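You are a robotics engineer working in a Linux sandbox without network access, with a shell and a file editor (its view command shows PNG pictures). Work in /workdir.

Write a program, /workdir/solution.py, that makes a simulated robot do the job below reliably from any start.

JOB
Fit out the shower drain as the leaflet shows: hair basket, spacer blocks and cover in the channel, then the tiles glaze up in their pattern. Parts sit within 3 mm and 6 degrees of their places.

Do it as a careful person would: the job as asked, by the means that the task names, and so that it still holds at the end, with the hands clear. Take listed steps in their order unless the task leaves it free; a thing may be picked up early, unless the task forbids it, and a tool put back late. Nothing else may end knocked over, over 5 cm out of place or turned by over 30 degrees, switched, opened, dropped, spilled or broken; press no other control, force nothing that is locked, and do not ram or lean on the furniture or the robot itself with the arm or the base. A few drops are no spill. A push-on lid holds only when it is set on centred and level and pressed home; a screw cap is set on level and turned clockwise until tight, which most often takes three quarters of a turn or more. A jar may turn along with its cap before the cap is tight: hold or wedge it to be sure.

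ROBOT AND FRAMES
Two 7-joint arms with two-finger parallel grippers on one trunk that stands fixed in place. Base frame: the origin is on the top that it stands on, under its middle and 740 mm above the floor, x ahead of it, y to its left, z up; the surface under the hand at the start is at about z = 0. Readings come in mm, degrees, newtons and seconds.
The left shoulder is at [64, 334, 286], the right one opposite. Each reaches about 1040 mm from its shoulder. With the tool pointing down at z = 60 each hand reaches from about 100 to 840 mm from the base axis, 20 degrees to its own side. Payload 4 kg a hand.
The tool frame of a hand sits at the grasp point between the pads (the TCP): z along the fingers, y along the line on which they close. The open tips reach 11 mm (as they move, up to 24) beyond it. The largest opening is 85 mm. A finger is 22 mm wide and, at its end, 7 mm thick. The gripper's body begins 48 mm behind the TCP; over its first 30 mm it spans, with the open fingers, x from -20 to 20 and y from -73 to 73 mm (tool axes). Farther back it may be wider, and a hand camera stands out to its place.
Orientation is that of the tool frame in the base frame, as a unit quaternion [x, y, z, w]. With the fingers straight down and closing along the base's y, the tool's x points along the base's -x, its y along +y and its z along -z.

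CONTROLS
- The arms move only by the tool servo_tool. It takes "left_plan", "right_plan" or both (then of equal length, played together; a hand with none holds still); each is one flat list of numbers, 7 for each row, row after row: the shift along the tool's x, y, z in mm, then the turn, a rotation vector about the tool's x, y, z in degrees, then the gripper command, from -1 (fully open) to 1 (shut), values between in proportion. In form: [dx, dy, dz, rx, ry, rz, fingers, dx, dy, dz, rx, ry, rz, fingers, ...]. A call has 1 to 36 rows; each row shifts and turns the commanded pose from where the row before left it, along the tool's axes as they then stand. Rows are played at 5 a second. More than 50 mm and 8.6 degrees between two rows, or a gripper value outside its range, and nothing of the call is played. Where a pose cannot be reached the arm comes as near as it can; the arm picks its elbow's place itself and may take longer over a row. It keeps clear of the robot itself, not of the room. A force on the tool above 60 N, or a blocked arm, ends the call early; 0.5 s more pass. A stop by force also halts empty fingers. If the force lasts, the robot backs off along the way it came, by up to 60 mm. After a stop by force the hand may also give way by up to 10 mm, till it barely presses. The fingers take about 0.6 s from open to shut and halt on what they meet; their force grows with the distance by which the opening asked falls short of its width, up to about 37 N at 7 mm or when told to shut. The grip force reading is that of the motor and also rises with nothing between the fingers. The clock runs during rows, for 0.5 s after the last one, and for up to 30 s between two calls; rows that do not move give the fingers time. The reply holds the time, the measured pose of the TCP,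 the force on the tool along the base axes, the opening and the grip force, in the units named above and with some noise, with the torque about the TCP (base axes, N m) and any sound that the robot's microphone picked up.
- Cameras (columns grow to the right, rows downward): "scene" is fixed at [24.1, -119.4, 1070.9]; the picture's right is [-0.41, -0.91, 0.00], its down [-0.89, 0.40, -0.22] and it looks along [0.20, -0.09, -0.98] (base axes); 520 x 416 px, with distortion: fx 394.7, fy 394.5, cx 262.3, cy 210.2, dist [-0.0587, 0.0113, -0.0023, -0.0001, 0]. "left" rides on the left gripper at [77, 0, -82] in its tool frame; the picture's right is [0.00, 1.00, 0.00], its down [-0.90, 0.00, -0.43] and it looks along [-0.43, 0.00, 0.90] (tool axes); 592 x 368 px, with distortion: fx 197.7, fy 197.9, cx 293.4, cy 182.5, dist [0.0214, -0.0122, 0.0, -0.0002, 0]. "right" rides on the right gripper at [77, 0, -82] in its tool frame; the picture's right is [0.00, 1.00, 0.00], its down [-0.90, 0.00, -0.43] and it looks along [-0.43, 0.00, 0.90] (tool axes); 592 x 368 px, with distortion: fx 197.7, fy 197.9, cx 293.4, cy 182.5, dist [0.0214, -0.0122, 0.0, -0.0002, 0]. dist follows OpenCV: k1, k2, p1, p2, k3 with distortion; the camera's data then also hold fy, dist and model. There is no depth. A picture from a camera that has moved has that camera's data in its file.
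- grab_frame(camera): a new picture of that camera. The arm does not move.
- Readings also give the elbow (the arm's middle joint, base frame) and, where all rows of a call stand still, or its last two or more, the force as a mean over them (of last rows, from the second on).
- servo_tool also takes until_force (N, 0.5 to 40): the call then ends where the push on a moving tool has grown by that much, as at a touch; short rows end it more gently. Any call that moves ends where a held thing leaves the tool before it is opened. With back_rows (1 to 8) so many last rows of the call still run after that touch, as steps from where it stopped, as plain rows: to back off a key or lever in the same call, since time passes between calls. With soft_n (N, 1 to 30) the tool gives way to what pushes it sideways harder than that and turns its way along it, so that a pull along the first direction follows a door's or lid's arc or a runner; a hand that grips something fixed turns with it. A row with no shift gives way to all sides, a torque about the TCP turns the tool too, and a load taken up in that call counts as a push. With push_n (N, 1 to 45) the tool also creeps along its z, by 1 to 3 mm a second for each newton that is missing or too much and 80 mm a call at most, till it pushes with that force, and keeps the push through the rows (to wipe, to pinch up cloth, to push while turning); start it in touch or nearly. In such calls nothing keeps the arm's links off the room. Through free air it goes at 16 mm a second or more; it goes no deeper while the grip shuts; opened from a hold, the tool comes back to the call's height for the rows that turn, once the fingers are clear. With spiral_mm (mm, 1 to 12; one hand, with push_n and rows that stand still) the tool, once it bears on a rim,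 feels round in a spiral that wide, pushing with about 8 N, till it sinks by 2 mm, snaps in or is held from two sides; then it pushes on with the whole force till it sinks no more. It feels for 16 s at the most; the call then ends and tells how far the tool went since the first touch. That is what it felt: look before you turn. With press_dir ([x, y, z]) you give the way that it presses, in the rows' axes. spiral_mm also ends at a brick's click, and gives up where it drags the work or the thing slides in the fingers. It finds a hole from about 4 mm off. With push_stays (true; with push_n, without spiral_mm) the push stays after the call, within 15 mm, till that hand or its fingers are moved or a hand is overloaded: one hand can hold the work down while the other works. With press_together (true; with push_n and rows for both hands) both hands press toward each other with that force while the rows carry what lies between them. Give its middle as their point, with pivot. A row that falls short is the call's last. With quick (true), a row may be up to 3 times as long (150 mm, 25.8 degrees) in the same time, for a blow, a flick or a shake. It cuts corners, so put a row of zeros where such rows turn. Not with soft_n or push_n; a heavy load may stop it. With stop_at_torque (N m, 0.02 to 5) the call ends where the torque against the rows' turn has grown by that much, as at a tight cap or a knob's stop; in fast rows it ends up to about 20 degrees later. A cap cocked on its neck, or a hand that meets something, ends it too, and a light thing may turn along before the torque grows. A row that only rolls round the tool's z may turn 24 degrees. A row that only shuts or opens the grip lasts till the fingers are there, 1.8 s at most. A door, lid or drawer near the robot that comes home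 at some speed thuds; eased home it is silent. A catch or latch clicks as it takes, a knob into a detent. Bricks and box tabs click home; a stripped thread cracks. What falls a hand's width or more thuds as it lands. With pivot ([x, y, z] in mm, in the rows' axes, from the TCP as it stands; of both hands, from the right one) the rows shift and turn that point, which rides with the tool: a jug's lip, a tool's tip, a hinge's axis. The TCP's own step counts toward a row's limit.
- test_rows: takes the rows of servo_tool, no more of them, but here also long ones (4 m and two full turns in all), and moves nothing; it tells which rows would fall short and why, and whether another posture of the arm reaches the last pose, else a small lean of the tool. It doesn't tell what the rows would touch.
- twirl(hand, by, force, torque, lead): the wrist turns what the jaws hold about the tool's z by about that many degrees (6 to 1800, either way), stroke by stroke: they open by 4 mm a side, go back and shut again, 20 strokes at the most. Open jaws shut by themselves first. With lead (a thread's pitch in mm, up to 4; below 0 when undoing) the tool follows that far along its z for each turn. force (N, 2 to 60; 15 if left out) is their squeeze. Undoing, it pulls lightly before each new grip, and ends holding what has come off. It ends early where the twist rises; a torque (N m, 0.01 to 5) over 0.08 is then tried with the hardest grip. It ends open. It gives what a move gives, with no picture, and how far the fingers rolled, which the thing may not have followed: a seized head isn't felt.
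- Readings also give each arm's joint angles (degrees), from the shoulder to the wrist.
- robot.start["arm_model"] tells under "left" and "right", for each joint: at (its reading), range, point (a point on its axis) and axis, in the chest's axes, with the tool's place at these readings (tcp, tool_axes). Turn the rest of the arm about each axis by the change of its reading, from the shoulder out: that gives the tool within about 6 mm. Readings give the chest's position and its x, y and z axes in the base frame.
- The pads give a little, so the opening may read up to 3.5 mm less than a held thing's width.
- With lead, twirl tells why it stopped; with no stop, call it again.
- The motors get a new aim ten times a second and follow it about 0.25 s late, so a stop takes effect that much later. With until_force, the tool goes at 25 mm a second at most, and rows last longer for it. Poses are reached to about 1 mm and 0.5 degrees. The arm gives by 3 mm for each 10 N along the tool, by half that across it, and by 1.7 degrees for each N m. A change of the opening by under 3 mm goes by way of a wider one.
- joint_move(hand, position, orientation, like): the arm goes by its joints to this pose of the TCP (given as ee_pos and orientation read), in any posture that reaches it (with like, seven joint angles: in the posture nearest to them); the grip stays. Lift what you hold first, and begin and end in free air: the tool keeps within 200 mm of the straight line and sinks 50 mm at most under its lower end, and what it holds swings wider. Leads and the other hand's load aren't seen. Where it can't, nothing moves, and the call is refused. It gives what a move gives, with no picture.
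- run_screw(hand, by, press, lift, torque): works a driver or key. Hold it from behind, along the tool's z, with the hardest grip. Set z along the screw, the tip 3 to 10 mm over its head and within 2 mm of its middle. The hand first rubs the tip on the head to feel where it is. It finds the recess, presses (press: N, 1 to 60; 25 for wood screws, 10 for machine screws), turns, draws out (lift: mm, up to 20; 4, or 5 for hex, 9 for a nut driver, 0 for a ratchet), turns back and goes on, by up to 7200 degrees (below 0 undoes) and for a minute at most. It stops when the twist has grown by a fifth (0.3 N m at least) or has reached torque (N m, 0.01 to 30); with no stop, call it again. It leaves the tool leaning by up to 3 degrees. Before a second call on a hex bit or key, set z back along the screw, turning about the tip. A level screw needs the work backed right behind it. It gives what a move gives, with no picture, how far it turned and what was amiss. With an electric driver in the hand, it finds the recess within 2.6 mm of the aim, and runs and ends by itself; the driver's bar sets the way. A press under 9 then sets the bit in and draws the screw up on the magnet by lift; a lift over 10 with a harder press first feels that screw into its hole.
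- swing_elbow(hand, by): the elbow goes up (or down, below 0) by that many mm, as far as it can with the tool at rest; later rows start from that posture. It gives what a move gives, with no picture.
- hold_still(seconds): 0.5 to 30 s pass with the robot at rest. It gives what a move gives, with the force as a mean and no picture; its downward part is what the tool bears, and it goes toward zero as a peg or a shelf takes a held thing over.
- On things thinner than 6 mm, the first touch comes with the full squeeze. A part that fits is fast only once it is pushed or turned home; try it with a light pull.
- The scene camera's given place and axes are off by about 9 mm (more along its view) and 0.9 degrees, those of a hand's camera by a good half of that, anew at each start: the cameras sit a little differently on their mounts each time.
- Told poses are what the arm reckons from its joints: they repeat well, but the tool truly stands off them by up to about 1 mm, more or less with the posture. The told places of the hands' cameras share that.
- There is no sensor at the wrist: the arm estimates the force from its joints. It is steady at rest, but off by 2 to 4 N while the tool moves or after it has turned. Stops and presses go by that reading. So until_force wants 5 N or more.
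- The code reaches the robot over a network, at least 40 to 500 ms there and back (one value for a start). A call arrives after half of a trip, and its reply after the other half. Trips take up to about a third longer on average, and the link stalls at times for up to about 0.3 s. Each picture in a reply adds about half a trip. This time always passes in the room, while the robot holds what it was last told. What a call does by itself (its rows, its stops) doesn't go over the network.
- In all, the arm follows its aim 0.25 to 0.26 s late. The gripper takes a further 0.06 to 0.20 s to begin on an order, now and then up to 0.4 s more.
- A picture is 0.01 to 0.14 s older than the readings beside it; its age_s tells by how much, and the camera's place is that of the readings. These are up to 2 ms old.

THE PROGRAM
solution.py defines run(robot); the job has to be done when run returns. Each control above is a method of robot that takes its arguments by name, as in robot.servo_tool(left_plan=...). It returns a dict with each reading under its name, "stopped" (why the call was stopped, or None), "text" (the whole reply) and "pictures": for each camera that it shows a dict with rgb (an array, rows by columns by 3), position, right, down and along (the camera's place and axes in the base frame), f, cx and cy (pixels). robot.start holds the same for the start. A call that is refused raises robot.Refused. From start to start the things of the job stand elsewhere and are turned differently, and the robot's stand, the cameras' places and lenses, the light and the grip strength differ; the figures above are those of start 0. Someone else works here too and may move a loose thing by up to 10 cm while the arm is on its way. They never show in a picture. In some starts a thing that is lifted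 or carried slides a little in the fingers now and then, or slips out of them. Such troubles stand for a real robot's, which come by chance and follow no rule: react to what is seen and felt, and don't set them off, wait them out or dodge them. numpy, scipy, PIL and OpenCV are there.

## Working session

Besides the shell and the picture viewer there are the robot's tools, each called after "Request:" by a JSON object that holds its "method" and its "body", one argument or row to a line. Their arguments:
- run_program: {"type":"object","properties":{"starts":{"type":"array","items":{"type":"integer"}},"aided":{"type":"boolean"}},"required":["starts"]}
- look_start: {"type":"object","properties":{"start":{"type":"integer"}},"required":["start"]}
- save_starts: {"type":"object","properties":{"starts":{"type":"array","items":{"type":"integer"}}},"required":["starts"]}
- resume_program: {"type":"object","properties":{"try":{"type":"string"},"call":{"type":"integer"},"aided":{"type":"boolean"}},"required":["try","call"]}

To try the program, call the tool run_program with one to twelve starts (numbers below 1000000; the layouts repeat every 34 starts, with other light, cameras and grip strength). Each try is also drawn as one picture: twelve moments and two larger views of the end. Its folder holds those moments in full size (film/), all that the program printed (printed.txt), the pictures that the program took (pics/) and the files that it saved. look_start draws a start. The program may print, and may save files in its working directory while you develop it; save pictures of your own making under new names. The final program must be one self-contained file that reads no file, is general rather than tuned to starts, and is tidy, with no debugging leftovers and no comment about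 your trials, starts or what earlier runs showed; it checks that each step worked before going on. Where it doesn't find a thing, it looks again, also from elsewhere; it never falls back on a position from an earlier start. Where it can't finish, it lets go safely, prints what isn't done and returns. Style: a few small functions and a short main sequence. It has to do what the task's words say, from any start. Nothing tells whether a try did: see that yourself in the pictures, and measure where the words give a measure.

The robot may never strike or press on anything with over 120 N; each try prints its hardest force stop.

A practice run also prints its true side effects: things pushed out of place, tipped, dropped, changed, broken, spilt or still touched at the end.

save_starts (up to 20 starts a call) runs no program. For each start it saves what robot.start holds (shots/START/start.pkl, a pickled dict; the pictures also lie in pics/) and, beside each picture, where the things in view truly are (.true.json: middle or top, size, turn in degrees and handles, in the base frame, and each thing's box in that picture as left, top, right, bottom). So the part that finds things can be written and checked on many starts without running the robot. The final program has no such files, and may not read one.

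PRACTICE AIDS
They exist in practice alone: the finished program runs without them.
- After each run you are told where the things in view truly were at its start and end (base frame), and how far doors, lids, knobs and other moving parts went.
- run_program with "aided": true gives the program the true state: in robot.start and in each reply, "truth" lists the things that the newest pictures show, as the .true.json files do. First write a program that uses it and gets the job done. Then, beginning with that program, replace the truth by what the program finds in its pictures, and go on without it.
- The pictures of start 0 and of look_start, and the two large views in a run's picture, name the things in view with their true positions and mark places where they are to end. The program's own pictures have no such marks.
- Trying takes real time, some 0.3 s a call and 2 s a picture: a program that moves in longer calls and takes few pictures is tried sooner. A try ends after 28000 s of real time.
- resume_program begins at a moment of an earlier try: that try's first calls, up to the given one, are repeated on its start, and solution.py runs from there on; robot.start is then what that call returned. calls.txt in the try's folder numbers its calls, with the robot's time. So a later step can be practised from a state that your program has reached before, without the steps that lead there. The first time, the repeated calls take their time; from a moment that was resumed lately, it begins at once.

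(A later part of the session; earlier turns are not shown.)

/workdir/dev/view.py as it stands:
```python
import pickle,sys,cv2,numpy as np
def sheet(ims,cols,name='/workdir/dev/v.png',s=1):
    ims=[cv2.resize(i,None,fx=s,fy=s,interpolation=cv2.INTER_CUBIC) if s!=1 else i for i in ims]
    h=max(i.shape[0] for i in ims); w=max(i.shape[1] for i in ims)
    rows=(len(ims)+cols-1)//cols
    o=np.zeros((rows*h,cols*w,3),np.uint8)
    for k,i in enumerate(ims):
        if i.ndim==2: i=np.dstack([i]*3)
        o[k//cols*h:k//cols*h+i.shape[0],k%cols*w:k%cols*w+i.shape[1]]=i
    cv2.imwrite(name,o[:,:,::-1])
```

Request:
{"method": "run_program", "body": {
  "starts": [3003,3006,3021,3024,3030,3033],
  "aided": true
}}

```text
start 3003: the program ran to its end; ended at 1035 s after 539 calls; force stops 0; side effects: none; picture: runs/024_start3003/film.png
truly, at the start (base frame, mm): hair basket middle [205.0, -83.0, 23.0], turned 154.0 degrees; spacer block middle [377.0, -152.0, 7.0], turned 82.0 degrees; spacer block middle [174.0, -168.0, 7.0], turned -173.0 degrees; drain cover middle [391.0, -360.0, 4.0], turned 91.0 degrees; blue mosaic tile middle [379.0, 47.0, 6.0], turned 140.0 degrees; white mosaic tile middle [208.0, 6.0, 6.0], turned -5.0 degrees; green mosaic tile middle [396.0, -94.0, 6.0], turned -171.0 degrees; green mosaic tile middle [320.0, -77.0, 6.0], turned -22.0 degrees; white mosaic tile middle [91.0, -126.0, 6.0], turned 84.0 degrees; blue mosaic tile middle [554.0, -31.0, 6.0], turned -48.0 degrees; drain leaflet middle [546.0, -359.0, 133.0], turned -89.0 degrees; chrome trim ring middle [425.0, 147.0, 17.0], turned -90.0 degrees; furred jet nozzle middle [340.0, 112.0, 18.0], turned -90.0 degrees; jet leaflet middle [594.0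, 237.0, 133.0], turned -90.0 degrees; white jet nozzle middle [260.0, 112.0, 18.0], turned -90.0 degrees; lift rod middle [625.0, -920.0, 65.0], turned -90.0 degrees
truly, at the end (base frame, mm): spacer block middle [296.0, -274.0, 53.0], turned 90.0 degrees; spacer block middle [296.0, -494.0, 53.0], turned 90.0 degrees; drain cover middle [296.0, -385.0, 64.0], turned 90.0 degrees; blue mosaic tile middle [296.0, -507.0, 70.0], turned 0.0 degrees; white mosaic tile middle [297.0, -311.0, 71.0], turned 0.0 degrees; green mosaic tile middle [295.0, -360.0, 70.0], turned 90.0 degrees; green mosaic tile middle [295.0, -409.0, 70.0], turned -179.0 degrees; white mosaic tile middle [296.0, -455.0, 71.0], turned -180.0 degrees; blue mosaic tile middle [295.0, -262.0, 70.0], turned 0.0 degrees; retainer nut middle [410.0, 237.0, 11.0], turned -90.0 degrees; jet leaflet middle [594.0, 237.0, 133.0], turned -90.0 degrees; chrome trim ring middle [425.0, 147.0, 17.0], turned -90.0 degrees; furred jet nozzle middle [340.0, 112.0, 18.0], turned -90.0 degrees; white jet nozzle middle [260.0, 112.0, 18.0], turned -90.0 degrees
channel (295.1 -383.1 0.0 | -90.0) views 86 t 1034.8

start 3006: the program ran to its end; ended at 959 s after 513 calls; force stops 0; side effects: none; picture: runs/024_start3006/film.png
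truly, at the start (base frame, mm): hair basket middle [-3.0, -161.0, 23.0], turned 144.0 degrees; spacer block middle [243.0, 20.0, 7.0], turned 19.0 degrees; spacer block middle [354.0, -103.0, 7.0], turned -2.0 degrees; drain cover middle [290.0, -260.0, 4.0], turned -90.0 degrees; blue mosaic tile middle [355.0, 124.0, 6.0], turned 141.0 degrees; white mosaic tile middle [29.0, 128.0, 6.0], turned 148.0 degrees; green mosaic tile middle [339.0, -10.0, 6.0], turned 22.0 degrees; green mosaic tile middle [165.0, 44.0, 6.0], turned 39.0 degrees; white mosaic tile middle [226.0, 200.0, 6.0], turned -9.0 degrees; blue mosaic tile middle [260.0, 99.0, 6.0], turned -37.0 degrees; drain leaflet middle [496.0, -139.0, 133.0], turned -90.0 degrees; jet leaflet middle [494.0, 387.0, 133.0], turned -90.0 degrees; chrome trim ring middle [325.0, 297.0, 17.0], turned -90.0 degrees; furred jet nozzle middle [240.0, 262.0, 18.0], turned -90.0 degrees; retainer nut middle [310.0, 387.0, 11.0], turned -90.0 degrees; white jet nozzle middle [160.0, 262.0, 18.0], turned -90.0 degrees
truly, at the end (base frame, mm): spacer block middle [196.0, -344.0, 53.0], turned 90.0 degrees; drain cover middle [195.0, -234.0, 64.0], turned -90.0 degrees; blue mosaic tile middle [196.0, -356.0, 70.0], turned 90.0 degrees; white mosaic tile middle [195.0, -307.0, 70.0], turned 0.0 degrees; green mosaic tile middle [195.0, -209.0, 70.0], turned 1.0 degrees; green mosaic tile middle [195.0, -258.0, 70.0], turned 1.0 degrees; white mosaic tile middle [195.0, -161.0, 70.0], turned -90.0 degrees; blue mosaic tile middle [194.0, -111.0, 70.0], turned -90.0 degrees; jet leaflet middle [494.0, 387.0, 133.0], turned -90.0 degrees; chrome trim ring middle [325.0, 297.0, 17.0], turned -90.0 degrees; tall trim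 bell middle [270.0, -755.0, 18.0], turned -90.0 degrees; retainer nut middle [310.0, 387.0, 11.0], turned -90.0 degrees; furred jet nozzle middle [240.0, 262.0, 18.0], turned -90.0 degrees; seat ring middle [310.0, 457.0, 5.0], turned -90.0 degrees; white jet nozzle middle [160.0, 262.0, 18.0], turned -90.0 degrees; red cartridge middle [420.0, -770.0, 35.0], turned -90.0 degrees
 205.8 TROUBLE the orange spacer block is not where it was
channel (194.6 -233.2 0.0 | -90.0) views 82 t  958.5

start 3021: the program ran to its end; ended at 1418 s after 675 calls; force stops 0; side effects: none; picture: runs/024_start3021/film.png
truly, at the start (base frame, mm): hair basket middle [52.0, -88.0, 23.0], turned 88.0 degrees; spacer block middle [290.0, -159.0, 7.0], turned 91.0 degrees; spacer block middle [156.0, -391.0, 7.0], turned -23.0 degrees; drain cover middle [450.0, -401.0, 4.0], turned -93.0 degrees; blue mosaic tile middle [129.0, -253.0, 6.0], turned 65.0 degrees; white mosaic tile middle [301.0, 41.0, 6.0], turned 37.0 degrees; green mosaic tile middle [363.0, -124.0, 6.0], turned 7.0 degrees; green mosaic tile middle [402.0, 33.0, 6.0], turned -45.0 degrees; white mosaic tile middle [201.0, -162.0, 6.0], turned 140.0 degrees; blue mosaic tile middle [512.0, -57.0, 6.0], turned -5.0 degrees; drain leaflet middle [596.0, -344.0, 133.0], turned -90.0 degrees; chrome trim ring middle [425.0, 147.0, 17.0], turned -90.0 degrees; furred jet nozzle middle [340.0, 112.0, 18.0], turned -90.0 degrees; jet leaflet middle [594.0, 237.0, 133.0], turned -90.0 degrees; white jet nozzle middle [260.0, 112.0, 18.0], turned -90.0 degrees
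truly, at the end (base frame, mm): spacer block middle [295.0, -493.0, 53.0], turned 90.0 degrees; drain cover middle [295.0, -384.0, 64.0], turned -90.0 degrees; blue mosaic tile middle [294.0, -261.0, 70.0], turned 91.0 degrees; white mosaic tile middle [295.0, -312.0, 70.0], turned 0.0 degrees; green mosaic tile middle [296.0, -408.0, 70.0], turned -90.0 degrees; green mosaic tile middle [296.0, -359.0, 70.0], turned -90.0 degrees; white mosaic tile middle [294.0, -458.0, 70.0], turned 0.0 degrees; blue mosaic tile middle [296.0, -507.0, 70.0], turned -90.0 degrees; retainer nut middle [410.0, 237.0, 11.0], turned -90.0 degrees; seat ring middle [410.0, 307.0, 5.0], turned -90.0 degrees; red scrap tray middle [290.0, 389.0, 13.0], turned -90.0 degrees; jet leaflet middle [594.0, 237.0, 133.0], turned -90.0 degrees; chrome trim ring middle [425.0, 147.0, 17.0], turned -90.0 degrees; furred jet nozzle middle [340.0, 112.0, 18.0], turned -90.0 degrees; white jet nozzle middle [260.0, 112.0, 18.0], turned -90.0 degrees
 968.5 TROUBLE the blue tile is not where it was
channel (295.0 -383.3 0.0 | -90.0) views 109 t 1417.3

start 3024: the program ran to its end; ended at 1295 s after 633 calls; force stops 0; side effects: none; picture: runs/024_start3024/film.png
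truly, at the start (base frame, mm): hair basket middle [401.0, 41.0, 23.0], turned -48.0 degrees; spacer block middle [321.0, -58.0, 7.0], turned -158.0 degrees; spacer block middle [180.0, -234.0, 7.0], turned 85.0 degrees; drain cover middle [423.0, -380.0, 4.0], turned -88.0 degrees; blue mosaic tile middle [398.0, -63.0, 6.0], turned 84.0 degrees; white mosaic tile middle [318.0, 26.0, 6.0], turned -167.0 degrees; green mosaic tile middle [436.0, -131.0, 6.0], turned -87.0 degrees; green mosaic tile middle [206.0, -435.0, 6.0], turned -56.0 degrees; white mosaic tile middle [121.0, -53.0, 6.0], turned -76.0 degrees; blue mosaic tile middle [345.0, -150.0, 6.0], turned 35.0 degrees; drain leaflet middle [579.0, -300.0, 133.0], turned -89.0 degrees; chrome trim ring middle [425.0, 147.0, 17.0], turned -90.0 degrees; furred jet nozzle middle [340.0, 112.0, 18.0], turned -90.0 degrees; jet leaflet middle [594.0, 237.0, 133.0], turned -90.0 degrees; white jet nozzle middle [260.0, 112.0, 18.0], turned -90.0 degrees
truly, at the end (base frame, mm): spacer block middle [295.0, -494.0, 53.0], turned 90.0 degrees; spacer block middle [296.0, -274.0, 53.0], turned 90.0 degrees; drain cover middle [295.0, -384.0, 64.0], turned -90.0 degrees; blue mosaic tile middle [294.0, -261.0, 70.0], turned 90.0 degrees; white mosaic tile middle [296.0, -310.0, 70.0], turned -180.0 degrees; green mosaic tile middle [295.0, -360.0, 70.0], turned 180.0 degrees; green mosaic tile middle [296.0, -408.0, 70.0], turned 0.0 degrees; white mosaic tile middle [296.0, -457.0, 70.0], turned -180.0 degrees; blue mosaic tile middle [296.0, -507.0, 70.0], turned -90.0 degrees; retainer nut middle [410.0, 237.0, 11.0], turned -90.0 degrees; seat ring middle [410.0, 307.0, 5.0], turned -90.0 degrees;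 red scrap tray middle [290.0, 389.0, 13.0], turned -90.0 degrees; jet leaflet middle [594.0, 237.0, 133.0], turned -90.0 degrees; chrome trim ring middle [425.0, 147.0, 17.0], turned -90.0 degrees; furred jet nozzle middle [340.0, 112.0, 18.0], turned -90.0 degrees; white jet nozzle middle [260.0, 112.0, 18.0], turned -90.0 degrees
 198.4 TROUBLE the hair basket is not where it was
channel (295.1 -383.1 0.0 | -90.0) views 102 t 1295.1

start 3030: the program ran to its end; ended at 1066 s after 556 calls; force stops 0; side effects: none; picture: runs/024_start3030/film.png
truly, at the start (base frame, mm): hair basket middle [285.0, -223.0, 23.0], turned -164.0 degrees; spacer block middle [342.0, -150.0, 7.0], turned 88.0 degrees; spacer block middle [40.0, -225.0, 7.0], turned 97.0 degrees; drain cover middle [408.0, -441.0, 4.0], turned -96.0 degrees; blue mosaic tile middle [345.0, -55.0, 6.0], turned 32.0 degrees; white mosaic tile middle [170.0, -331.0, 6.0], turned -70.0 degrees; green mosaic tile middle [219.0, -138.0, 6.0], turned 142.0 degrees; green mosaic tile middle [143.0, -496.0, 6.0], turned 64.0 degrees; white mosaic tile middle [381.0, -241.0, 6.0], turned 152.0 degrees; blue mosaic tile middle [451.0, -161.0, 6.0], turned 8.0 degrees; jet leaflet middle [594.0, 137.0, 133.0], turned -90.0 degrees; drain leaflet middle [569.0, -427.0, 133.0], turned -90.0 degrees; chrome trim ring middle [425.0, 47.0, 17.0], turned -90.0 degrees; furred jet nozzle middle [340.0, 12.0, 18.0], turned -90.0 degrees; retainer nut middle [410.0, 137.0, 11.0], turned -90.0 degrees; seat ring middle [410.0, 207.0, 5.0], turned -90.0 degrees
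truly, at the end (base frame, mm): spacer block middle [295.0, -594.0, 53.0], turned 90.0 degrees; spacer block middle [296.0, -374.0, 53.0], turned -90.0 degrees; drain cover middle [296.0, -484.0, 64.0], turned -90.0 degrees; blue mosaic tile middle [295.0, -361.0, 70.0], turned 0.0 degrees; white mosaic tile middle [296.0, -558.0, 70.0], turned -180.0 degrees; green mosaic tile middle [296.0, -508.0, 70.0], turned 0.0 degrees; green mosaic tile middle [296.0, -459.0, 70.0], turned 0.0 degrees; white mosaic tile middle [296.0, -410.0, 70.0], turned 0.0 degrees; blue mosaic tile middle [296.0, -606.0, 70.0], turned -90.0 degrees; red scrap tray middle [290.0, 289.0, 13.0], turned -90.0 degrees; seat ring middle [410.0, 207.0, 5.0], turned -90.0 degrees; retainer nut middle [410.0, 137.0, 11.0], turned -90.0 degrees; jet leaflet middle [594.0, 137.0, 133.0], turned -90.0 degrees
channel (294.9 -483.6 0.0 | -90.1) views 91 t 1065.7

start 3033: the program ran to its end; ended at 1625 s after 936 calls; force stops 0; side effects: none; picture: runs/024_start3033/film.png
truly, at the start (base frame, mm): hair basket middle [396.0, -141.0, 23.0], turned -113.0 degrees; spacer block middle [228.0, 25.0, 7.0], turned -91.0 degrees; spacer block middle [132.0, -208.0, 7.0], turned -3.0 degrees; drain cover middle [418.0, -355.0, 4.0], turned -95.0 degrees; blue mosaic tile middle [453.0, 41.0, 6.0], turned -58.0 degrees; white mosaic tile middle [180.0, -333.0, 6.0], turned 180.0 degrees; green mosaic tile middle [361.0, -59.0, 6.0], turned -75.0 degrees; green mosaic tile middle [257.0, -56.0, 6.0], turned -17.0 degrees; white mosaic tile middle [305.0, -136.0, 6.0], turned -103.0 degrees; blue mosaic tile middle [362.0, 19.0, 6.0], turned -85.0 degrees; drain leaflet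 middle [582.0, -289.0, 133.0], turned -90.0 degrees; chrome trim ring middle [425.0, 147.0, 17.0], turned -90.0 degrees; jet leaflet middle [594.0, 237.0, 133.0], turned -90.0 degrees; furred jet nozzle middle [340.0, 112.0, 18.0], turned -90.0 degrees; retainer nut middle [410.0, 237.0, 11.0], turned -90.0 degrees; white jet nozzle middle [260.0, 112.0, 18.0], turned -90.0 degrees
truly, at the end (base frame, mm): spacer block middle [295.0, -494.0, 53.0], turned -90.0 degrees; spacer block middle [295.0, -274.0, 53.0], turned -90.0 degrees; drain cover middle [295.0, -384.0, 64.0], turned -90.0 degrees; blue mosaic tile middle [295.0, -261.0, 70.0], turned -179.0 degrees; white mosaic tile middle [295.0, -457.0, 70.0], turned -90.0 degrees; green mosaic tile middle [295.0, -360.0, 70.0], turned -90.0 degrees; green mosaic tile middle [296.0, -408.0, 70.0], turned -180.0 degrees; white mosaic tile middle [294.0, -309.0, 70.0], turned -90.0 degrees; blue mosaic tile middle [295.0, -506.0, 70.0], turned -180.0 degrees; retainer nut middle [410.0, 237.0, 11.0], turned -90.0 degrees; seat ring middle [410.0, 307.0, 5.0], turned -90.0 degrees; red scrap tray middle [290.0, 389.0, 13.0], turned -90.0 degrees; jet leaflet middle [594.0, 237.0, 133.0], turned -90.0 degrees; chrome trim ring middle [425.0, 147.0, 17.0], turned -90.0 degrees; furred jet nozzle middle [340.0, 112.0, 18.0], turned -90.0 degrees; white jet nozzle middle [260.0, 112.0, 18.0], turned -90.0 degrees
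1077.0 TROUBLE the blue tile did not go into its place
channel (294.7 -382.7 0.0 | -90.1) views 127 t 1624.9
```

```bash
cd /workdir
grep -v '^ *[0-9.]*     [lr] ' runs/024_start3003/dbg.txt | awk '$1+0>430' | grep -v ROUTE | cut -c1-175 | sed 's/\[[0-9. na]*\] TRUE/TRUE/' | head -90
```

```text
 439.5  v34,35,36,37 l cover True (400.4 -344.9 0.0 | -87.7) d [-0.57 -1.41 -0.01] TRUE [400.0, -345.0, 4.0] 92.0 tilt 0
 439.5 PLAN cover (400.4 -344.9 0.0 | -87.7) -> (295.1 -383.1 60.0 | 90.0) left tilt -10 lean 10 cost 4.8 53 seat doubt 0
 454.9  v38 l cover True (400.4 -345.0 0.0 | 92.3) d [0.   0.02 0.  ] TRUE [400.0, -345.0, 4.0] 92.0 tilt 0
 459.3  v39 l cover True (400.3 -345.0 0.0 | 92.3) d [-0.    0.14  0.06] TRUE [400.0, -345.0, 4.0] 92.0 tilt 0
 468.1  v40 held cover (295.1 -383.7 100.0 | 90.1) dx TRUE [295.0, -383.0, 104.0] 90.0 tilt 0
 479.1 TRY 1 l cover up 0.1 gauge [ 0.14 -0.05  0.01]
 483.2  v41 l cover True (295.3 -383.0 60.0 | 89.8) d [ 0.   -0.19 -0.26] TRUE [295.0, -383.0, 64.0] 90.0 tilt 0
 525.5  v42,43,44,45 l cover True (295.2 -382.8 60.0 | 89.6) d [ 0.16  0.11 -0.15] TRUE [295.0, -383.0, 64.0] 90.0 tilt 0
 525.5 SEAT cover True [-0.3   0.13  0.  ] yaw -0.4 tip 0.0
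 525.5 PLAN green tile (396.2 -93.5 0.0 | 9.2) -> (295.4 -358.3 64.0 | 89.6) left tilt -10 lean 10 cost 2.0 45 seat doubt 0
 534.1  v46 l green tile True (395.8 -93.5 0.0 | -170.4) d [ 0.38 -0.06  0.45] TRUE [396.0, -94.0, 6.0] -171.0 tilt 0
 538.4  v47 l green tile True (395.4 -94.0 0.0 | -170.7) d [ 0.48  0.51 -0.3 ] TRUE [396.0, -94.0, 6.0] -171.0 tilt 0
 552.6  v48 held green tile (295.2 -359.1 100.2 | 89.9) dx [-0.58  0.   -0.  ] TRUE [295.0, -359.0, 106.0] 90.0 tilt 0
 571.7 TRY 1 l green tile up 0.4 gauge [-0.36  0.68 -0.  ]
 575.8  v49 l green tile True (294.8 -359.0 64.0 | 89.9) d [-0.32 -0.09  0.3 ] TRUE [295.0, -359.0, 70.0] 90.0 tilt 0
 577.1 SEAT green tile True [-0.68  0.59  0.  ] yaw 0.3 tip 0.0
 577.1 PLAN green tile (320.4 -76.0 0.0 | -21.5) -> (295.0 -407.3 64.0 | 89.6) right tilt 0 lean 0 cost 2.1 45 seat doubt 0
 633.8  v50,51,52,53 r cover True (296.8 -384.4 60.0 | 89.6) d [-1.55 -1.58  0.01] TRUE [296.0, -384.0, 64.0] 90.0 tilt 0
 633.8 PLAN green tile (320.4 -76.0 0.0 | -21.5) -> (296.6 -408.9 64.0 | 89.6) right tilt 0 lean 0 cost 2.1 45 seat doubt 0
 649.4  v54 r green tile True (320.3 -76.3 0.0 | -111.4) d [ 0.29 -0.05  0.16] TRUE [320.0, -77.0, 6.0] -22.0 tilt 0
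 653.7  v55 r green tile True (320.4 -76.5 0.0 | -111.9) d [ 0.19  0.18 -0.52] TRUE [320.0, -77.0, 6.0] -22.0 tilt 0
 667.9  v56 held green tile (296.6 -409.0 99.6 | 89.7) dx [-0.13  0.    0.  ] TRUE [296.0, -409.0, 105.0] 180.0 tilt 0
 675.4 TRY 1 r green tile up 1.6 gauge [-0.23  0.59  0.23]
 679.7  v57 r green tile True (295.9 -408.7 64.0 | 90.2) d [0.36 0.09 0.34] TRUE [295.0, -409.0, 70.0] 180.0 tilt 0
 681.0 SEAT green tile True [0.13 0.68 0.  ] yaw 0.6 tip 0.0
 681.0 PLAN white tile (208.1 6.6 0.0 | -4.6) -> (297.3 -310.9 64.0 | 89.6) left tilt 0 lean 0 cost 1.5 45 seat doubt 0
 692.2  v58 l white tile True (208.3 6.2 0.0 | 85.1) d [-0.44 -0.25 -0.24] TRUE [208.0, 6.0, 6.0] -5.0 tilt 0
 696.5  v59 l white tile True (207.9 5.8 0.0 | 85.1) d [-0.35  0.36 -0.01] TRUE [208.0, 6.0, 6.0] -5.0 tilt 0
 708.5  v60 held white tile (295.2 -309.7 99.6 | 89.6) dx [-0.07  0.   -0.  ] TRUE [295.0, -310.0, 105.0] 0.0 tilt 0
 727.4 TRY 1 l white tile up 1.8 gauge [-0.92 -1.61  0.08]
 731.7  v61 l white tile True (297.6 -310.5 64.0 | 89.5) d [-0.2  -0.26 -0.18] TRUE [298.0, -310.0, 71.0] -1.0 tilt 4
 733.1 SEAT white tile True [-1.13 -1.87  0.  ] yaw -0.1 tip 0.0
 733.1 PLAN white tile (92.0 -126.1 0.0 | -5.7) -> (294.7 -456.3 64.0 | 89.6) left tilt -24 lean 24 cost 4.1 45 seat doubt 0
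 747.8  v62 l white tile True (91.1 -126.3 0.0 | -6.0) d [-0.81 -0.27 -0.33] TRUE [91.0, -126.0, 6.0] 84.0 tilt 0
 752.2  v63 l white tile True (91.2 -126.4 0.0 | -6.1) d [ 0.07 -0.17 -0.09] TRUE [91.0, -126.0, 6.0] 84.0 tilt 0
 767.3  v64 held white tile (294.8 -456.7 100.9 | 89.9) dx [-0.07 -0.    0.  ] TRUE [295.0, -457.0, 105.0] 180.0 tilt 0
 786.9 TRY 1 l white tile up 1.4 gauge [ 0.32 -0.03  0.05]
 791.1  v65 l white tile True (294.2 -453.9 64.0 | 90.1) d [2.07 0.57 0.46] TRUE [295.0, -455.0, 71.0] 180.0 tilt 4
 792.5 SEAT white tile True [2.4  0.54 0.  ] yaw 0.5 tip 0.0
 792.5 PLAN blue tile (554.2 -30.3 0.0 | 42.2) -> (296.1 -260.3 64.0 | 89.6) left tilt 10 lean 10 cost 2.7 45 seat doubt 0
 803.5  v66 l blue tile True (553.5 -31.4 0.0 | 42.1) d [-1.24 -0.31 -0.04] TRUE [554.0, -31.0, 6.0] -48.0 tilt 0
 807.8  v67 l blue tile True (553.8 -31.1 0.0 | 42.2) d [0.38 0.03 0.11] TRUE [554.0, -31.0, 6.0] -48.0 tilt 0
 821.6  v68 held blue tile (296.0 -260.2 99.7 | 89.3) dx [ 0.37  0.   -0.  ] TRUE [296.0, -261.0, 105.0] -1.0 tilt 0
 839.4 TRY 1 l blue tile up 1.4 gauge [-0.69 -0.42 -0.  ]
 843.6  v69 l blue tile True (297.5 -263.5 64.0 | 89.5) d [-2.44 -1.04 -0.05] TRUE [296.0, -262.0, 70.0] 0.0 tilt 0
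 844.9 SEAT blue tile True [-3.13 -1.46  0.  ] yaw -0.0 tip 0.0
 844.9 PLAN blue tile (378.5 47.1 0.0 | -40.2) -> (294.4 -505.3 64.0 | 89.6) right tilt 0 lean 0 cost 1.6 45 seat doubt 0
 859.9  v70 r blue tile True (379.5 47.8 0.0 | -130.5) d [-1.18  0.3  -0.25] TRUE [379.0, 47.0, 6.0] 140.0 tilt 0
 864.2  v71 r blue tile True (379.7 47.4 0.0 | -130.5) d [0.16 0.33 0.02] TRUE [379.0, 47.0, 6.0] 140.0 tilt 0
 879.7  v72 held blue tile (295.5 -507.6 100.1 | 89.4) dx [-0.05  0.    0.  ] TRUE [295.0, -507.0, 105.0] 0.0 tilt 0
 887.1 TRY 1 r blue tile up 1.4 gauge [-0.03  0.49 -0.1 ]
 891.5  v73 r blue tile True (296.7 -506.8 64.0 | 89.9) d [ 0.14 -1.24  0.44] TRUE [295.0, -506.0, 70.0] 0.0 tilt 0
 892.8 SEAT blue tile True [ 0.1  -0.75  0.  ] yaw 0.3 tip 0.0
 942.8  v74,75,76,77 r cover True (297.0 -384.3 60.0 | 89.4) d [ 0.08 -0.21 -0.18] TRUE [296.0, -385.0, 64.0] 89.0 tilt 0
 942.8  v74,75,76,77 r green tile True (296.7 -359.3 64.0 | 89.3) d [-0.26 -1.92 -0.61] TRUE [296.0, -359.0, 70.0] 89.0 tilt 0
 942.8  v74,75,76,77 r green tile True (296.8 -408.9 64.0 | 90.1) d [-0.14 -0.8  -0.11] TRUE [296.0, -409.0, 70.0] 180.0 tilt 0
 942.8  v74,75,76,77 r white tile True (299.3 -311.3 64.0 | 89.5) d [-0.81 -1.66 -0.02] TRUE [298.0, -311.0, 71.0] -1.0 tilt 4
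 942.8  v74,75,76,77 r white tile True (295.2 -456.0 64.0 | 89.7) d [-2.1  -1.07 -0.37] TRUE [295.0, -455.0, 71.0] 180.0 tilt 4
 942.8  v74,75,76,77 r blue tile True (297.8 -261.6 64.0 | 89.9) d [ 1.9  -0.3   0.35] TRUE [296.0, -261.0, 70.0] 0.0 tilt 0
 942.8  v74,75,76,77 r blue tile True (298.1 -507.0 64.0 | 89.4) d [-0.24 -1.43 -0.58] TRUE [295.0, -506.0, 70.0] 0.0 tilt 0
 942.8 SEAT cover False [0.83 1.14 0.  ] yaw -0.5 tip 0.0
 942.8 PLAN cover (297.0 -384.3 60.0 | 89.4) -> (295.9 -383.5 60.0 | 89.9) left tilt -10 lean 10 cost 4.7 53 seat doubt 0
 958.5  v78 l cover True (296.7 -384.3 60.0 | 89.4) d [-0.    0.3  -0.05] TRUE [296.0, -385.0, 64.0] 89.0 tilt 0
 960.5  v79 l cover True (296.6 -384.3 60.0 | 89.4) d [ 0.    0.08 -0.02] TRUE [296.0, -385.0, 64.0] 89.0 tilt 0
 970.2  v80 held cover (295.1 -383.4 100.0 | 90.0) dx [-0.  0.  0.] TRUE [295.0, -384.0, 104.0] 90.0 tilt 1
 981.5 TRY 1 l cover up 0.0 gauge [-0.91 -0.15  0.01]
 985.6  v81 l cover True (295.6 -384.0 60.0 | 90.1) d [ 0.   -0.41  0.06] TRUE [296.0, -385.0, 64.0] 90.0 tilt 0
1024.3  v82,83,84,85 l cover True (295.7 -384.3 60.0 | 90.2) d [-0.24 -0.07  0.12] TRUE [296.0, -385.0, 64.0] 90.0 tilt 0
1024.3 SEAT cover True [1.14 0.63 0.  ] yaw 0.2 tip 0.0
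1024.3 SEAT green tile True [ 0.49 -1.09  0.  ] yaw -0.9 tip 0.0
1024.3 SEAT green tile True [-0.12 -0.96  0.  ] yaw -0.1 tip 0.0
1024.3 SEAT white tile True [-0.53 -3.78  0.  ] yaw -0.7 tip 0.0
1024.3 SEAT white tile True [1.75 0.7  0.  ] yaw -0.4 tip 0.0
1024.3 SEAT blue tile True [ 0.19 -2.52  0.  ] yaw -0.3 tip 0.0
1024.3 SEAT blue tile True [-0.27 -2.02  0.  ] yaw -0.8 tip 0.0
```

```bash
cd /workdir; awk '($1+0>=708 && $1+0<=732) || ($1+0>=767 && $1+0<=792) || ($1+0>=821 && $1+0<=844)' runs/024_start3003/dbg.txt | cut -c1-190 | sed 's/the push on the tool has grown/PUSH/; s/  */ /g'; grep -h 'TRY' runs/024_start*/dbg.txt | grep tile | awk '{printf "%s:%s%s ", $3,$4,$8}'
```

```text
 708.5 v60 held white tile (295.2 -309.7 99.6 | 89.6) dx [-0.07 0. -0. ] TRUE [295.0, -310.0, 105.0] 0.0 tilt 0
 710.8 l ok [ 295.8 -309.4 102.8] miss [-0.38 -0.51 -0.68] op 45.2 F [-2.1 -2.4 -1.7] G
 712.5 l ok [ 296. -309.4 94.6] miss [-0. -0.69 -0.57] op 45.2 F [ 2.5 -0.7 1.5] G
 714.5 l NO [ 296.6 -308.8 91.7] miss [ 0.86 -0.22 8.5 ] op 45.2 F [-0.9 1.4 0.1] stopped in row 6 (left hand): the force on the tool changed by as much as was asked; the c G
 715.6 l ok [ 296.6 -309. 91.7] miss [ 0. -0.2 2.5] op 45.2 F [-0.1 1. 3.2] G
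 717.4 l NO [ 296.6 -309.4 90.9] miss [ 0.86 -0.47 9.85] op 44.8 F [-1.7 0. -0.1] stopped in row 5 (left hand): the force on the tool changed by as much as was asked; the c G
 718.6 l ok [ 296.7 -309.5 90.9] miss [ 0.1 -0.1 2.5] op 44.8 F [-0.2 0.7 3. ] G
 720.5 l NO [ 296.7 -309.5 90.6] miss [ 1.03 -0.5 9.55] op 44.8 F [ 0. 0.6 -0.4] stopped in row 6 (left hand): the force on the tool changed by as much as was asked; the c G
 721.6 l ok [ 296.7 -309.6 90.6] miss [ 0. -0.1 2.5] op 44.8 F [-0.4 1.1 3.2] G
 723.5 l NO [ 296.6 -309.5 90.6] miss [ 0.86 -0.5 9.55] op 44.8 F [0. 0.7 0.4] stopped in row 6 (left hand): the force on the tool changed by as much as was asked; the c G
 724.6 l ok [ 296.7 -309.6 90.6] miss [ 0.1 -0.1 2.5] op 44.8 F [-0.2 1. 2.8] G
 726.2 l NO [ 296.7 -309.6 90.6] miss [ 1.03 -0.6 9.55] op 44.8 F [0. 0.2 0.8] stopped in row 4 (left hand): the force on the tool changed by as much as was asked; the c G
 727.4 l ok [ 297.3 -309.9 90.6] miss [ 0.6 -0.3 2.5] op 44.8 F [-1.2 0. 2.6] G
 727.4 TRY 1 l white tile up 1.8 gauge [-0.92 -1.61 0.08]
 728.3 l ok [ 297.8 -309.9 90.6] miss [0.5 0. 0. ] op 44.8 F [-2.4 1.2 0.3] 
 730.0 l ok [ 298.2 -309.7 90.5] miss [ 0.9 0.2 -0.1] op 53.2 F [-1.2 1. -0.3] 
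 731.7 l ok [ 299.1 -309.4 115.9] miss [0.9 0.3 0.4] op 53.2 F [ 0.7 1.9 -0.8] 
 731.7 v61 l white tile True (297.6 -310.5 64.0 | 89.5) d [-0.2 -0.26 -0.18] [0.14 0.89 0.93 0.89 nan] TRUE [298.0, -310.0, 71.0] -1.0 tilt 4
 767.3 v64 held white tile (294.8 -456.7 100.9 | 89.9) dx [-0.07 -0. 0. ] TRUE [295.0, -457.0, 105.0] 180.0 tilt 0
 769.6 l ok [ 294.6 -453.5 105.2] miss [-0.07 -0.85 -0.17] op 44.8 F [ 1.3 0.9 -0.7] G
 771.1 l ok [ 294.6 -452.6 97.4] miss [-0.18 -0.34 -0.22] op 44.8 F [ 1.6 -1.1 -0.1] G
 773.2 l NO [ 294.7 -452.7 94.7] miss [-0.15 -0.09 8.95] op 44.8 F [-1.6 0.5 1.2] stopped in row 6 (left hand): the force on the tool changed by as much as was asked; the c G
 774.3 l ok [ 294.8 -452.8 94.6] miss [ 0.1 -0.1 2.4] op 44.8 F [-0.4 0.2 2.8] G
 776.4 l NO [ 294.8 -453.1 93.2] miss [ 0.14 -0.32 9.28] op 44.8 F [-0.3 -0.7 1. ] stopped in row 7 (left hand): the force on the tool changed by as much as was asked; the c G
 777.5 l ok [ 294.6 -452.6 93.1] miss [-0.2 0.5 2.4] op 44.8 F [0.4 0.6 2.4] G
 779.4 l NO [ 294.6 -452.8 93.1] miss [-0.26 0.4 9.18] op 44.8 F [0.4 0.3 0.9] stopped in row 6 (left hand): the force on the tool changed by as much as was asked; the c G
 780.5 l ok [ 294.6 -452.8 93.1] miss [0. 0. 2.5] op 44.8 F [0.2 0.5 2.6] G
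 782.7 l NO [ 294.7 -452.7 93.1] miss [-0.02 0.15 9.25] op 44.8 F [ 0.1 -0.4 -0.2] stopped in row 6 (left hand): the force on the tool changed by as much as was asked; the c G
 783.9 l ok [ 294.8 -452.7 93. ] miss [0.1 0. 2.4] op 44.8 F [-0.9 0.6 2.9] G
 785.8 l NO [ 294.8 -452.5 93. ] miss [0.14 0.35 9.08] op 44.8 F [0.4 0.1 2.2] stopped in row 6 (left hand): the force on the tool changed by as much as was asked; the c G
 786.9 l ok [ 294.8 -452.5 93. ] miss [0. 0. 2.5] op 44.8 F [-0.7 0.6 2.7] G
 786.9 TRY 1 l white tile up 1.4 gauge [ 0.32 -0.03 0.05]
 787.8 l ok [ 294.2 -451.6 93.2] miss [-0.6 0.9 0.2] op 44.8 F [ 0. -0.5 1.3] 
 789.4 l ok [ 294.3 -451.6 93.1] miss [-0.5 0.9 0.1] op 53.2 F [ 0.1 -0.8 0.9] 
 791.1 l ok [ 294.2 -450.8 118.7] miss [-0.1 0.8 0.6] op 53.2 F [-1.5 -1.8 0.7] 
 791.1 v65 l white tile True (294.2 -453.9 64.0 | 90.1) d [2.07 0.57 0.46] [0.93 0.93 0.89 0.89 nan] TRUE [295.0, -455.0, 71.0] 180.0 tilt 4
 821.6 v68 held blue tile (296.0 -260.2 99.7 | 89.3) dx [ 0.37 0. -0. ] TRUE [296.0, -261.0, 105.0] -1.0 tilt 0
 823.9 l ok [ 296.1 -261.7 105.2] miss [-0.08 0.12 -0.01] op 45.2 F [-0.1 0.2 0.2] G
 825.7 l ok [ 296.2 -262.9 96. ] miss [ 0.08 -0.8 -0.51] op 45.2 F [-0.2 -1.2 -1.5] G
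 827.5 l NO [ 296.1 -262.5 94.9] miss [ 0.09 -1.05 9.95] op 45.2 F [-0.9 0.3 0.7] stopped in row 5 (left hand): the force on the tool changed by as much as was asked; the c G
 828.6 l ok [ 296.2 -262.6 94.8] miss [ 0.1 -0.1 2.4] op 45.2 F [0.2 0.7 2.8] G
 830.2 l NO [ 296.6 -262.4 92.1] miss [ 0.59 -0.46 9.18] op 45.2 F [0.7 0. 1.4] stopped in row 4 (left hand): the force on the tool changed by as much as was asked; the c G
 831.3 l ok [ 296.6 -262.4 92. ] miss [0. 0. 2.4] op 45.2 F [-0.7 1.2 3.6] G
 833.0 l NO [ 296.5 -262.3 92. ] miss [ 0.43 -0.29 9.08] op 45.2 F [ 0.5 -0.2 1.5] stopped in row 5 (left hand): the force on the tool changed by as much as was asked; the c G
 834.2 l ok [ 296.5 -262.3 92. ] miss [0. 0. 2.5] op 45.2 F [-0.6 1.1 3.7] G
 835.7 l NO [ 296.5 -262.4 92. ] miss [ 0.43 -0.4 9.15] op 45.2 F [-0.7 -0.3 0.5] stopped in row 4 (left hand): the force on the tool changed by as much as was asked; the c G
 836.8 l ok [ 296.5 -262.4 91.9] miss [0. 0. 2.4] op 45.2 F [-0.3 1.1 3.3] G
 838.3 l NO [ 296.5 -262.8 92.1] miss [ 0.44 -0.8 9.18] op 45.2 F [-0.4 0.1 0.7] stopped in row 4 (left hand): the force on the tool changed by as much as was asked; the c G
 839.4 l ok [ 296.5 -262.9 92. ] miss [ 0. -0.1 2.4] op 45.2 F [-0.7 1.8 3.7] G
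 839.4 TRY 1 l blue tile up 1.4 gauge [-0.69 -0.42 -0. ]
 840.4 l ok [ 296.4 -262.9 92.1] miss [-0.1 0. 0.1] op 45.2 F [-0.4 0.6 0.5] 
 841.9 l ok [ 296.4 -262.9 92. ] miss [-0.1 0. 0. ] op 53.2 F [ 0. 0.8 -0.1] 
 843.6 l ok [ 296.7 -263.1 117.6] miss [ 0.3 -0.2 0.6] op 53.2 F [ 1.1 1.4 -0.5] 
 843.6 v69 l blue tile True (297.5 -263.5 64.0 | 89.5) d [-2.44 -1.04 -0.05] [0.86 0.71 0.93 0.75 nan] TRUE [296.0, -262.0, 70.0] 0.0 tilt 0
1:l0.4 1:r1.6 1:l1.8 1:l1.4 1:l1.4 1:r1.4 1:l1.2 1:l1.3 1:r1.0 1:l1.3 1:l1.4 1:l0.9 1:l1.6 1:r0.3 1:l1.4 1:r1.3 1:l1.4 1:l8.2 2:l2.2 1:r1.2 1:l0.4 1:l0.9 1:l1.2 1:r0.8 1:l4.4 2:l4.3 3:l0.9 1:r0.3 1:r2.0 1:r0.2 1:r1.6 1:l0.2 1:r2.2 2:r3.4 3:r2.1 1:l-0.3 1:r0.6 1:l2.9 2:l4.7 3:l2.6 4:l2.8 5:l2.7 6:l4.5 7:l2.6 8:l4.1 9:l6.5 10:l1.9 1:r0.9 1:l0.5 1:l3.6 2:l5.4 3:l3.4 4:l8.1 5:l3.4 1:r0.2 1:r4.4 2:r0.8 1:r0.7 
```

```bash
cd /workdir; cat dev/show.py | head -30; for d in runs/01[1-9]_start* runs/024*; do [ -f $d/dbg.txt ] && n=$(grep -cE 'tile (True|False).*TRUE \[[-0-9., ]*, 7[12]\.0\]' $d/dbg.txt) && echo "$d $n"; done; ls runs/01[2-5]* -d
```

```text
exec(open('/workdir/dev/load.py').read())
arms,V=load_full(sys.argv[1]); ims=[]
full='f' in sys.argv[2:]
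for k in [a for a in sys.argv[2:] if a!='f']:
    im=np.ascontiguousarray(show_fits(V[int(k)],None if full else (120,736,312,872))); cv2.putText(im,k,(5,30),0,1,(0,255,255),2); ims.append(im)
sheet(ims,2 if full else 3,s=0.62 if full else 0.85)
runs/024_start3003 4
runs/024_start3021 4
runs/012_start102
runs/012_start139
runs/012_start175
runs/012_start213
runs/012_start249
runs/012_start286
runs/012_start316
runs/012_start368
runs/012_start403
runs/012_start433
runs/012_start50
runs/012_start86
runs/013_start213
runs/014_start213
runs/015_start102
runs/015_start175
runs/015_start316
runs/015_start403
runs/015_start433
runs/015_start480
runs/015_start50
runs/015_start530
runs/015_start570
runs/015_start611
runs/015_start633
runs/015_start659
```

```bash
cd /workdir; sed -n '21,60p' dev/load.py; grep -v '^ *[0-9.]*     [lr] ' runs/024_start3021/dbg.txt | grep -E 'tile|cover' | awk '$1+0>1050' | grep -vE 'ROUTE' | cut -c1-175 | sed 's/\[[0-9. na]*\] TRUE/TRUE/' | grep -E '71.0|SEAT|TRY|cover|PLAN' | head -50; grep -lE ', 71\.0\]' runs/01*/*.txt runs/020*/*.txt
```

```text
        if len(e):
            for p in view.pixels(apply(pose,e[:,:3])): cv2.circle(im,(int(p[0]*16),int(p[1]*16)),10,(255,0,0) if kind is not SPACER else (0,0,255),-1,cv2.LINE_AA,4)
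    return im[::-1,::-1]
np.set_printoptions(precision=2,suppress=True,linewidth=200)
def survey_of(st):
    import os
    arms,V=load_survey(sorted(glob.glob(f'/workdir/runs/*_start{st}/log.pkl'))[-1]); f=f'/workdir/dev/mount{st}.pkl'
    if not os.path.exists(f):
        for h in SIDE: calibrate(arms[h],[v for v in V if v.arm.hand==h])
        pickle.dump({h:arms[h].mount for h in SIDE},open(f,'wb'))
    m=pickle.load(open(f,'rb'))
    for h in SIDE: arms[h].mount=m[h]
    for v in V: v.uncover([])
    return arms,V
KINDS={k.name:k for k in (TILE,SPACER,BASKET,COVER,CHANNEL,LEAFLET)}
def load_full(run):
    log=pickle.load(open(f'/workdir/runs/{run}/full.pkl','rb')); shared=dict(log[0]['shared']); V=[]; arms={}
    for h in SIDE:
        e=[e for e in log if e['hand']==h][0]; shared.update(e['shared']); shared['pictures']={h:e['pic']}; arms[h]=Arm(None,h,shared)
    for e in log:
        shared.update(e['shared']); h=e['hand']
        v=View(arms[h],e['pic'],POST+arm_solids(h,arms[h].joints)[:2]+arm_solids(other(h),arms[other(h)].joints)); v.entry=e; V.append(v)
        if np.ndim(e['mount'])==2: arms[h].mount=e['mount']
    for v in V: v.uncover([s for k,c,p in v.entry['things'] if k=='leaflet' for s in Thing(LEAFLET,p).solids])
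    return arms,V
def show_fits(v,crop=None):
    im=v.rgb.copy(); im[v.open==0]=im[v.open==0]//2+np.uint8([40,0,40])
    for name,before,after,ok,a,others in v.entry['fits']:
        sc=[s for k,p in others for s in Thing(KINDS[k],p).solids]
        e,_=visible(KINDS[name],after,v,sc)
        if len(e):
            for p in v.pixels(apply(after,e[:,:3])): cv2.circle(im,(int(p[0]*16),int(p[1]*16)),14,(255,0,0) if ok else (255,0,255),-1,cv2.LINE_AA,4)
    im=np.ascontiguousarray(im[::-1,::-1]); 
    return im if crop is None else im[crop[0]:crop[1],crop[2]:crop[3]]
def plot(xs,curves,title='',w=260,h=220,lo=0,hi=255,marks=()):
    im=np.full((h,w,3),255,np.uint8); X=lambda x:(x-xs[0])/(xs[-1]-xs[0])*(w-1)
    for x in range(int(np.ceil(xs[0])),int(xs[-1])+1):
        cv2.line(im,(int(X(x)),0),(int(X(x)),h),(150,150,150) if x%5==0 else (228,228,228))
        if x%5==0: cv2.putText(im,str(x),(int(X(x))+1,h-4),0,.4,(0,0,0))
    for m in marks: cv2.line(im,(int(X(m)),15),(int(X(m)),h-15),(255,0,255))
1060.8 FOUND blue tile (296.5 -258.1 71.0 | 1.7) [-0.08  0.09  0.99]  TRUE [295.0, -259.0, 72.0] 90.0 tilt 6
1060.8 SEAT blue tile False [ 2.98 -0.66  6.99] yaw 1.8 tip 6.9
1060.8 PLAN blue tile (296.5 -258.1 71.0 | 1.7) -> (295.9 -261.1 64.0 | 89.9) left tilt -10 lean 10 cost 2.8 45 seat doubt 1
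1100.6 TRY 1 l blue tile up 8.2 gauge [-1.32 -0.07 -0.18]
1124.6 TRY 2 l blue tile up 2.2 gauge [1.25 0.39 0.01]
1130.9 SEAT blue tile True [3.3  0.55 0.  ] yaw -1.2 tip 0.0
1130.9 PLAN blue tile (512.1 -57.0 0.0 | -5.2) -> (295.6 -506.1 64.0 | 89.9) right tilt 0 lean 0 cost 1.9 45 seat doubt 0
1183.3  v85,86,87,88 r cover True (293.9 -381.4 60.0 | 88.9) d [ 2.13  1.78 -1.05] TRUE [294.0, -381.0, 64.0] -91.0 tilt 0
1183.3 PLAN blue tile (512.1 -57.0 0.0 | -5.2) -> (291.5 -503.9 64.0 | 88.9) right tilt 0 lean 0 cost 2.0 45 seat doubt 0
1225.5 TRY 1 r blue tile up 1.2 gauge [-0.26 -0.38 -0.33]
1231.7 SEAT blue tile True [ 0.44 -0.24  0.  ] yaw 0.2 tip 0.0
1277.4  v93,94,95,96 r cover True (294.2 -381.6 60.0 | 88.8) d [-0.21 -0.27 -0.08] TRUE [294.0, -381.0, 64.0] -91.0 tilt 0
1277.4 SEAT cover False [-1.45 -0.98  0.  ] yaw -1.3 tip 0.0
1277.4 PLAN cover (294.2 -381.6 60.0 | 88.8) -> (295.2 -383.1 60.0 | 90.1) left tilt -10 lean 10 cost 4.7 53 seat doubt 0
1329.8  v97,98,99,100 l cover True (293.4 -380.9 60.0 | 88.9) d [0.77 0.79 0.07] TRUE [294.0, -381.0, 64.0] -91.0 tilt 0
1329.8 SEAT cover False [-2.24 -1.75  0.  ] yaw -1.2 tip 0.0
1329.8 PLAN cover (293.4 -380.9 60.0 | 88.9) -> (295.2 -383.1 60.0 | 90.1) left tilt -10 lean 10 cost 4.7 53 seat doubt 0
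1338.8  v101 l cover True (293.6 -380.9 60.0 | 88.5) d [ 0.   -0.18 -0.32] TRUE [294.0, -381.0, 64.0] -91.0 tilt 0
1341.1  v102 l cover True (293.5 -380.9 60.0 | 88.6) d [0.   0.08 0.06] TRUE [294.0, -381.0, 64.0] -91.0 tilt 0
1351.0  v103 held cover (294.5 -383.2 99.7 | 89.9) dx [-0.  0.  0.] TRUE [294.0, -384.0, 104.0] -90.0 tilt 0
1359.5 TRY 1 l cover up 0.1 gauge [ 0.    0.13 -0.07]
1364.3  v104 l cover True (295.4 -383.3 60.0 | 90.1) d [ 0.   -0.58  0.21] TRUE [295.0, -384.0, 64.0] -90.0 tilt 0
1406.2  v105,106,107,108 l cover True (295.3 -383.8 60.0 | 90.2) d [-0.48  0.14  0.03] TRUE [295.0, -384.0, 64.0] -90.0 tilt 0
1406.2 SEAT cover True [0.48 0.31 0.  ] yaw 0.2 tip 0.0
1406.2 SEAT green tile True [ 3.52 -1.02  0.  ] yaw -1.7 tip 0.0
1406.2 SEAT green tile True [2.72 1.34 0.  ] yaw -2.2 tip 0.0
1406.2 SEAT white tile True [ 1.73 -0.64  0.  ] yaw -1.6 tip 0.0
1406.2 SEAT white tile True [1.91 3.54 0.  ] yaw -1.4 tip 0.0
1406.2 SEAT blue tile True [ 2.92 -0.8   0.  ] yaw -1.2 tip 0.0
1406.2 SEAT blue tile True [2.14 2.19 0.  ] yaw -1.9 tip 0.0
runs/010_start8/printed.txt
```

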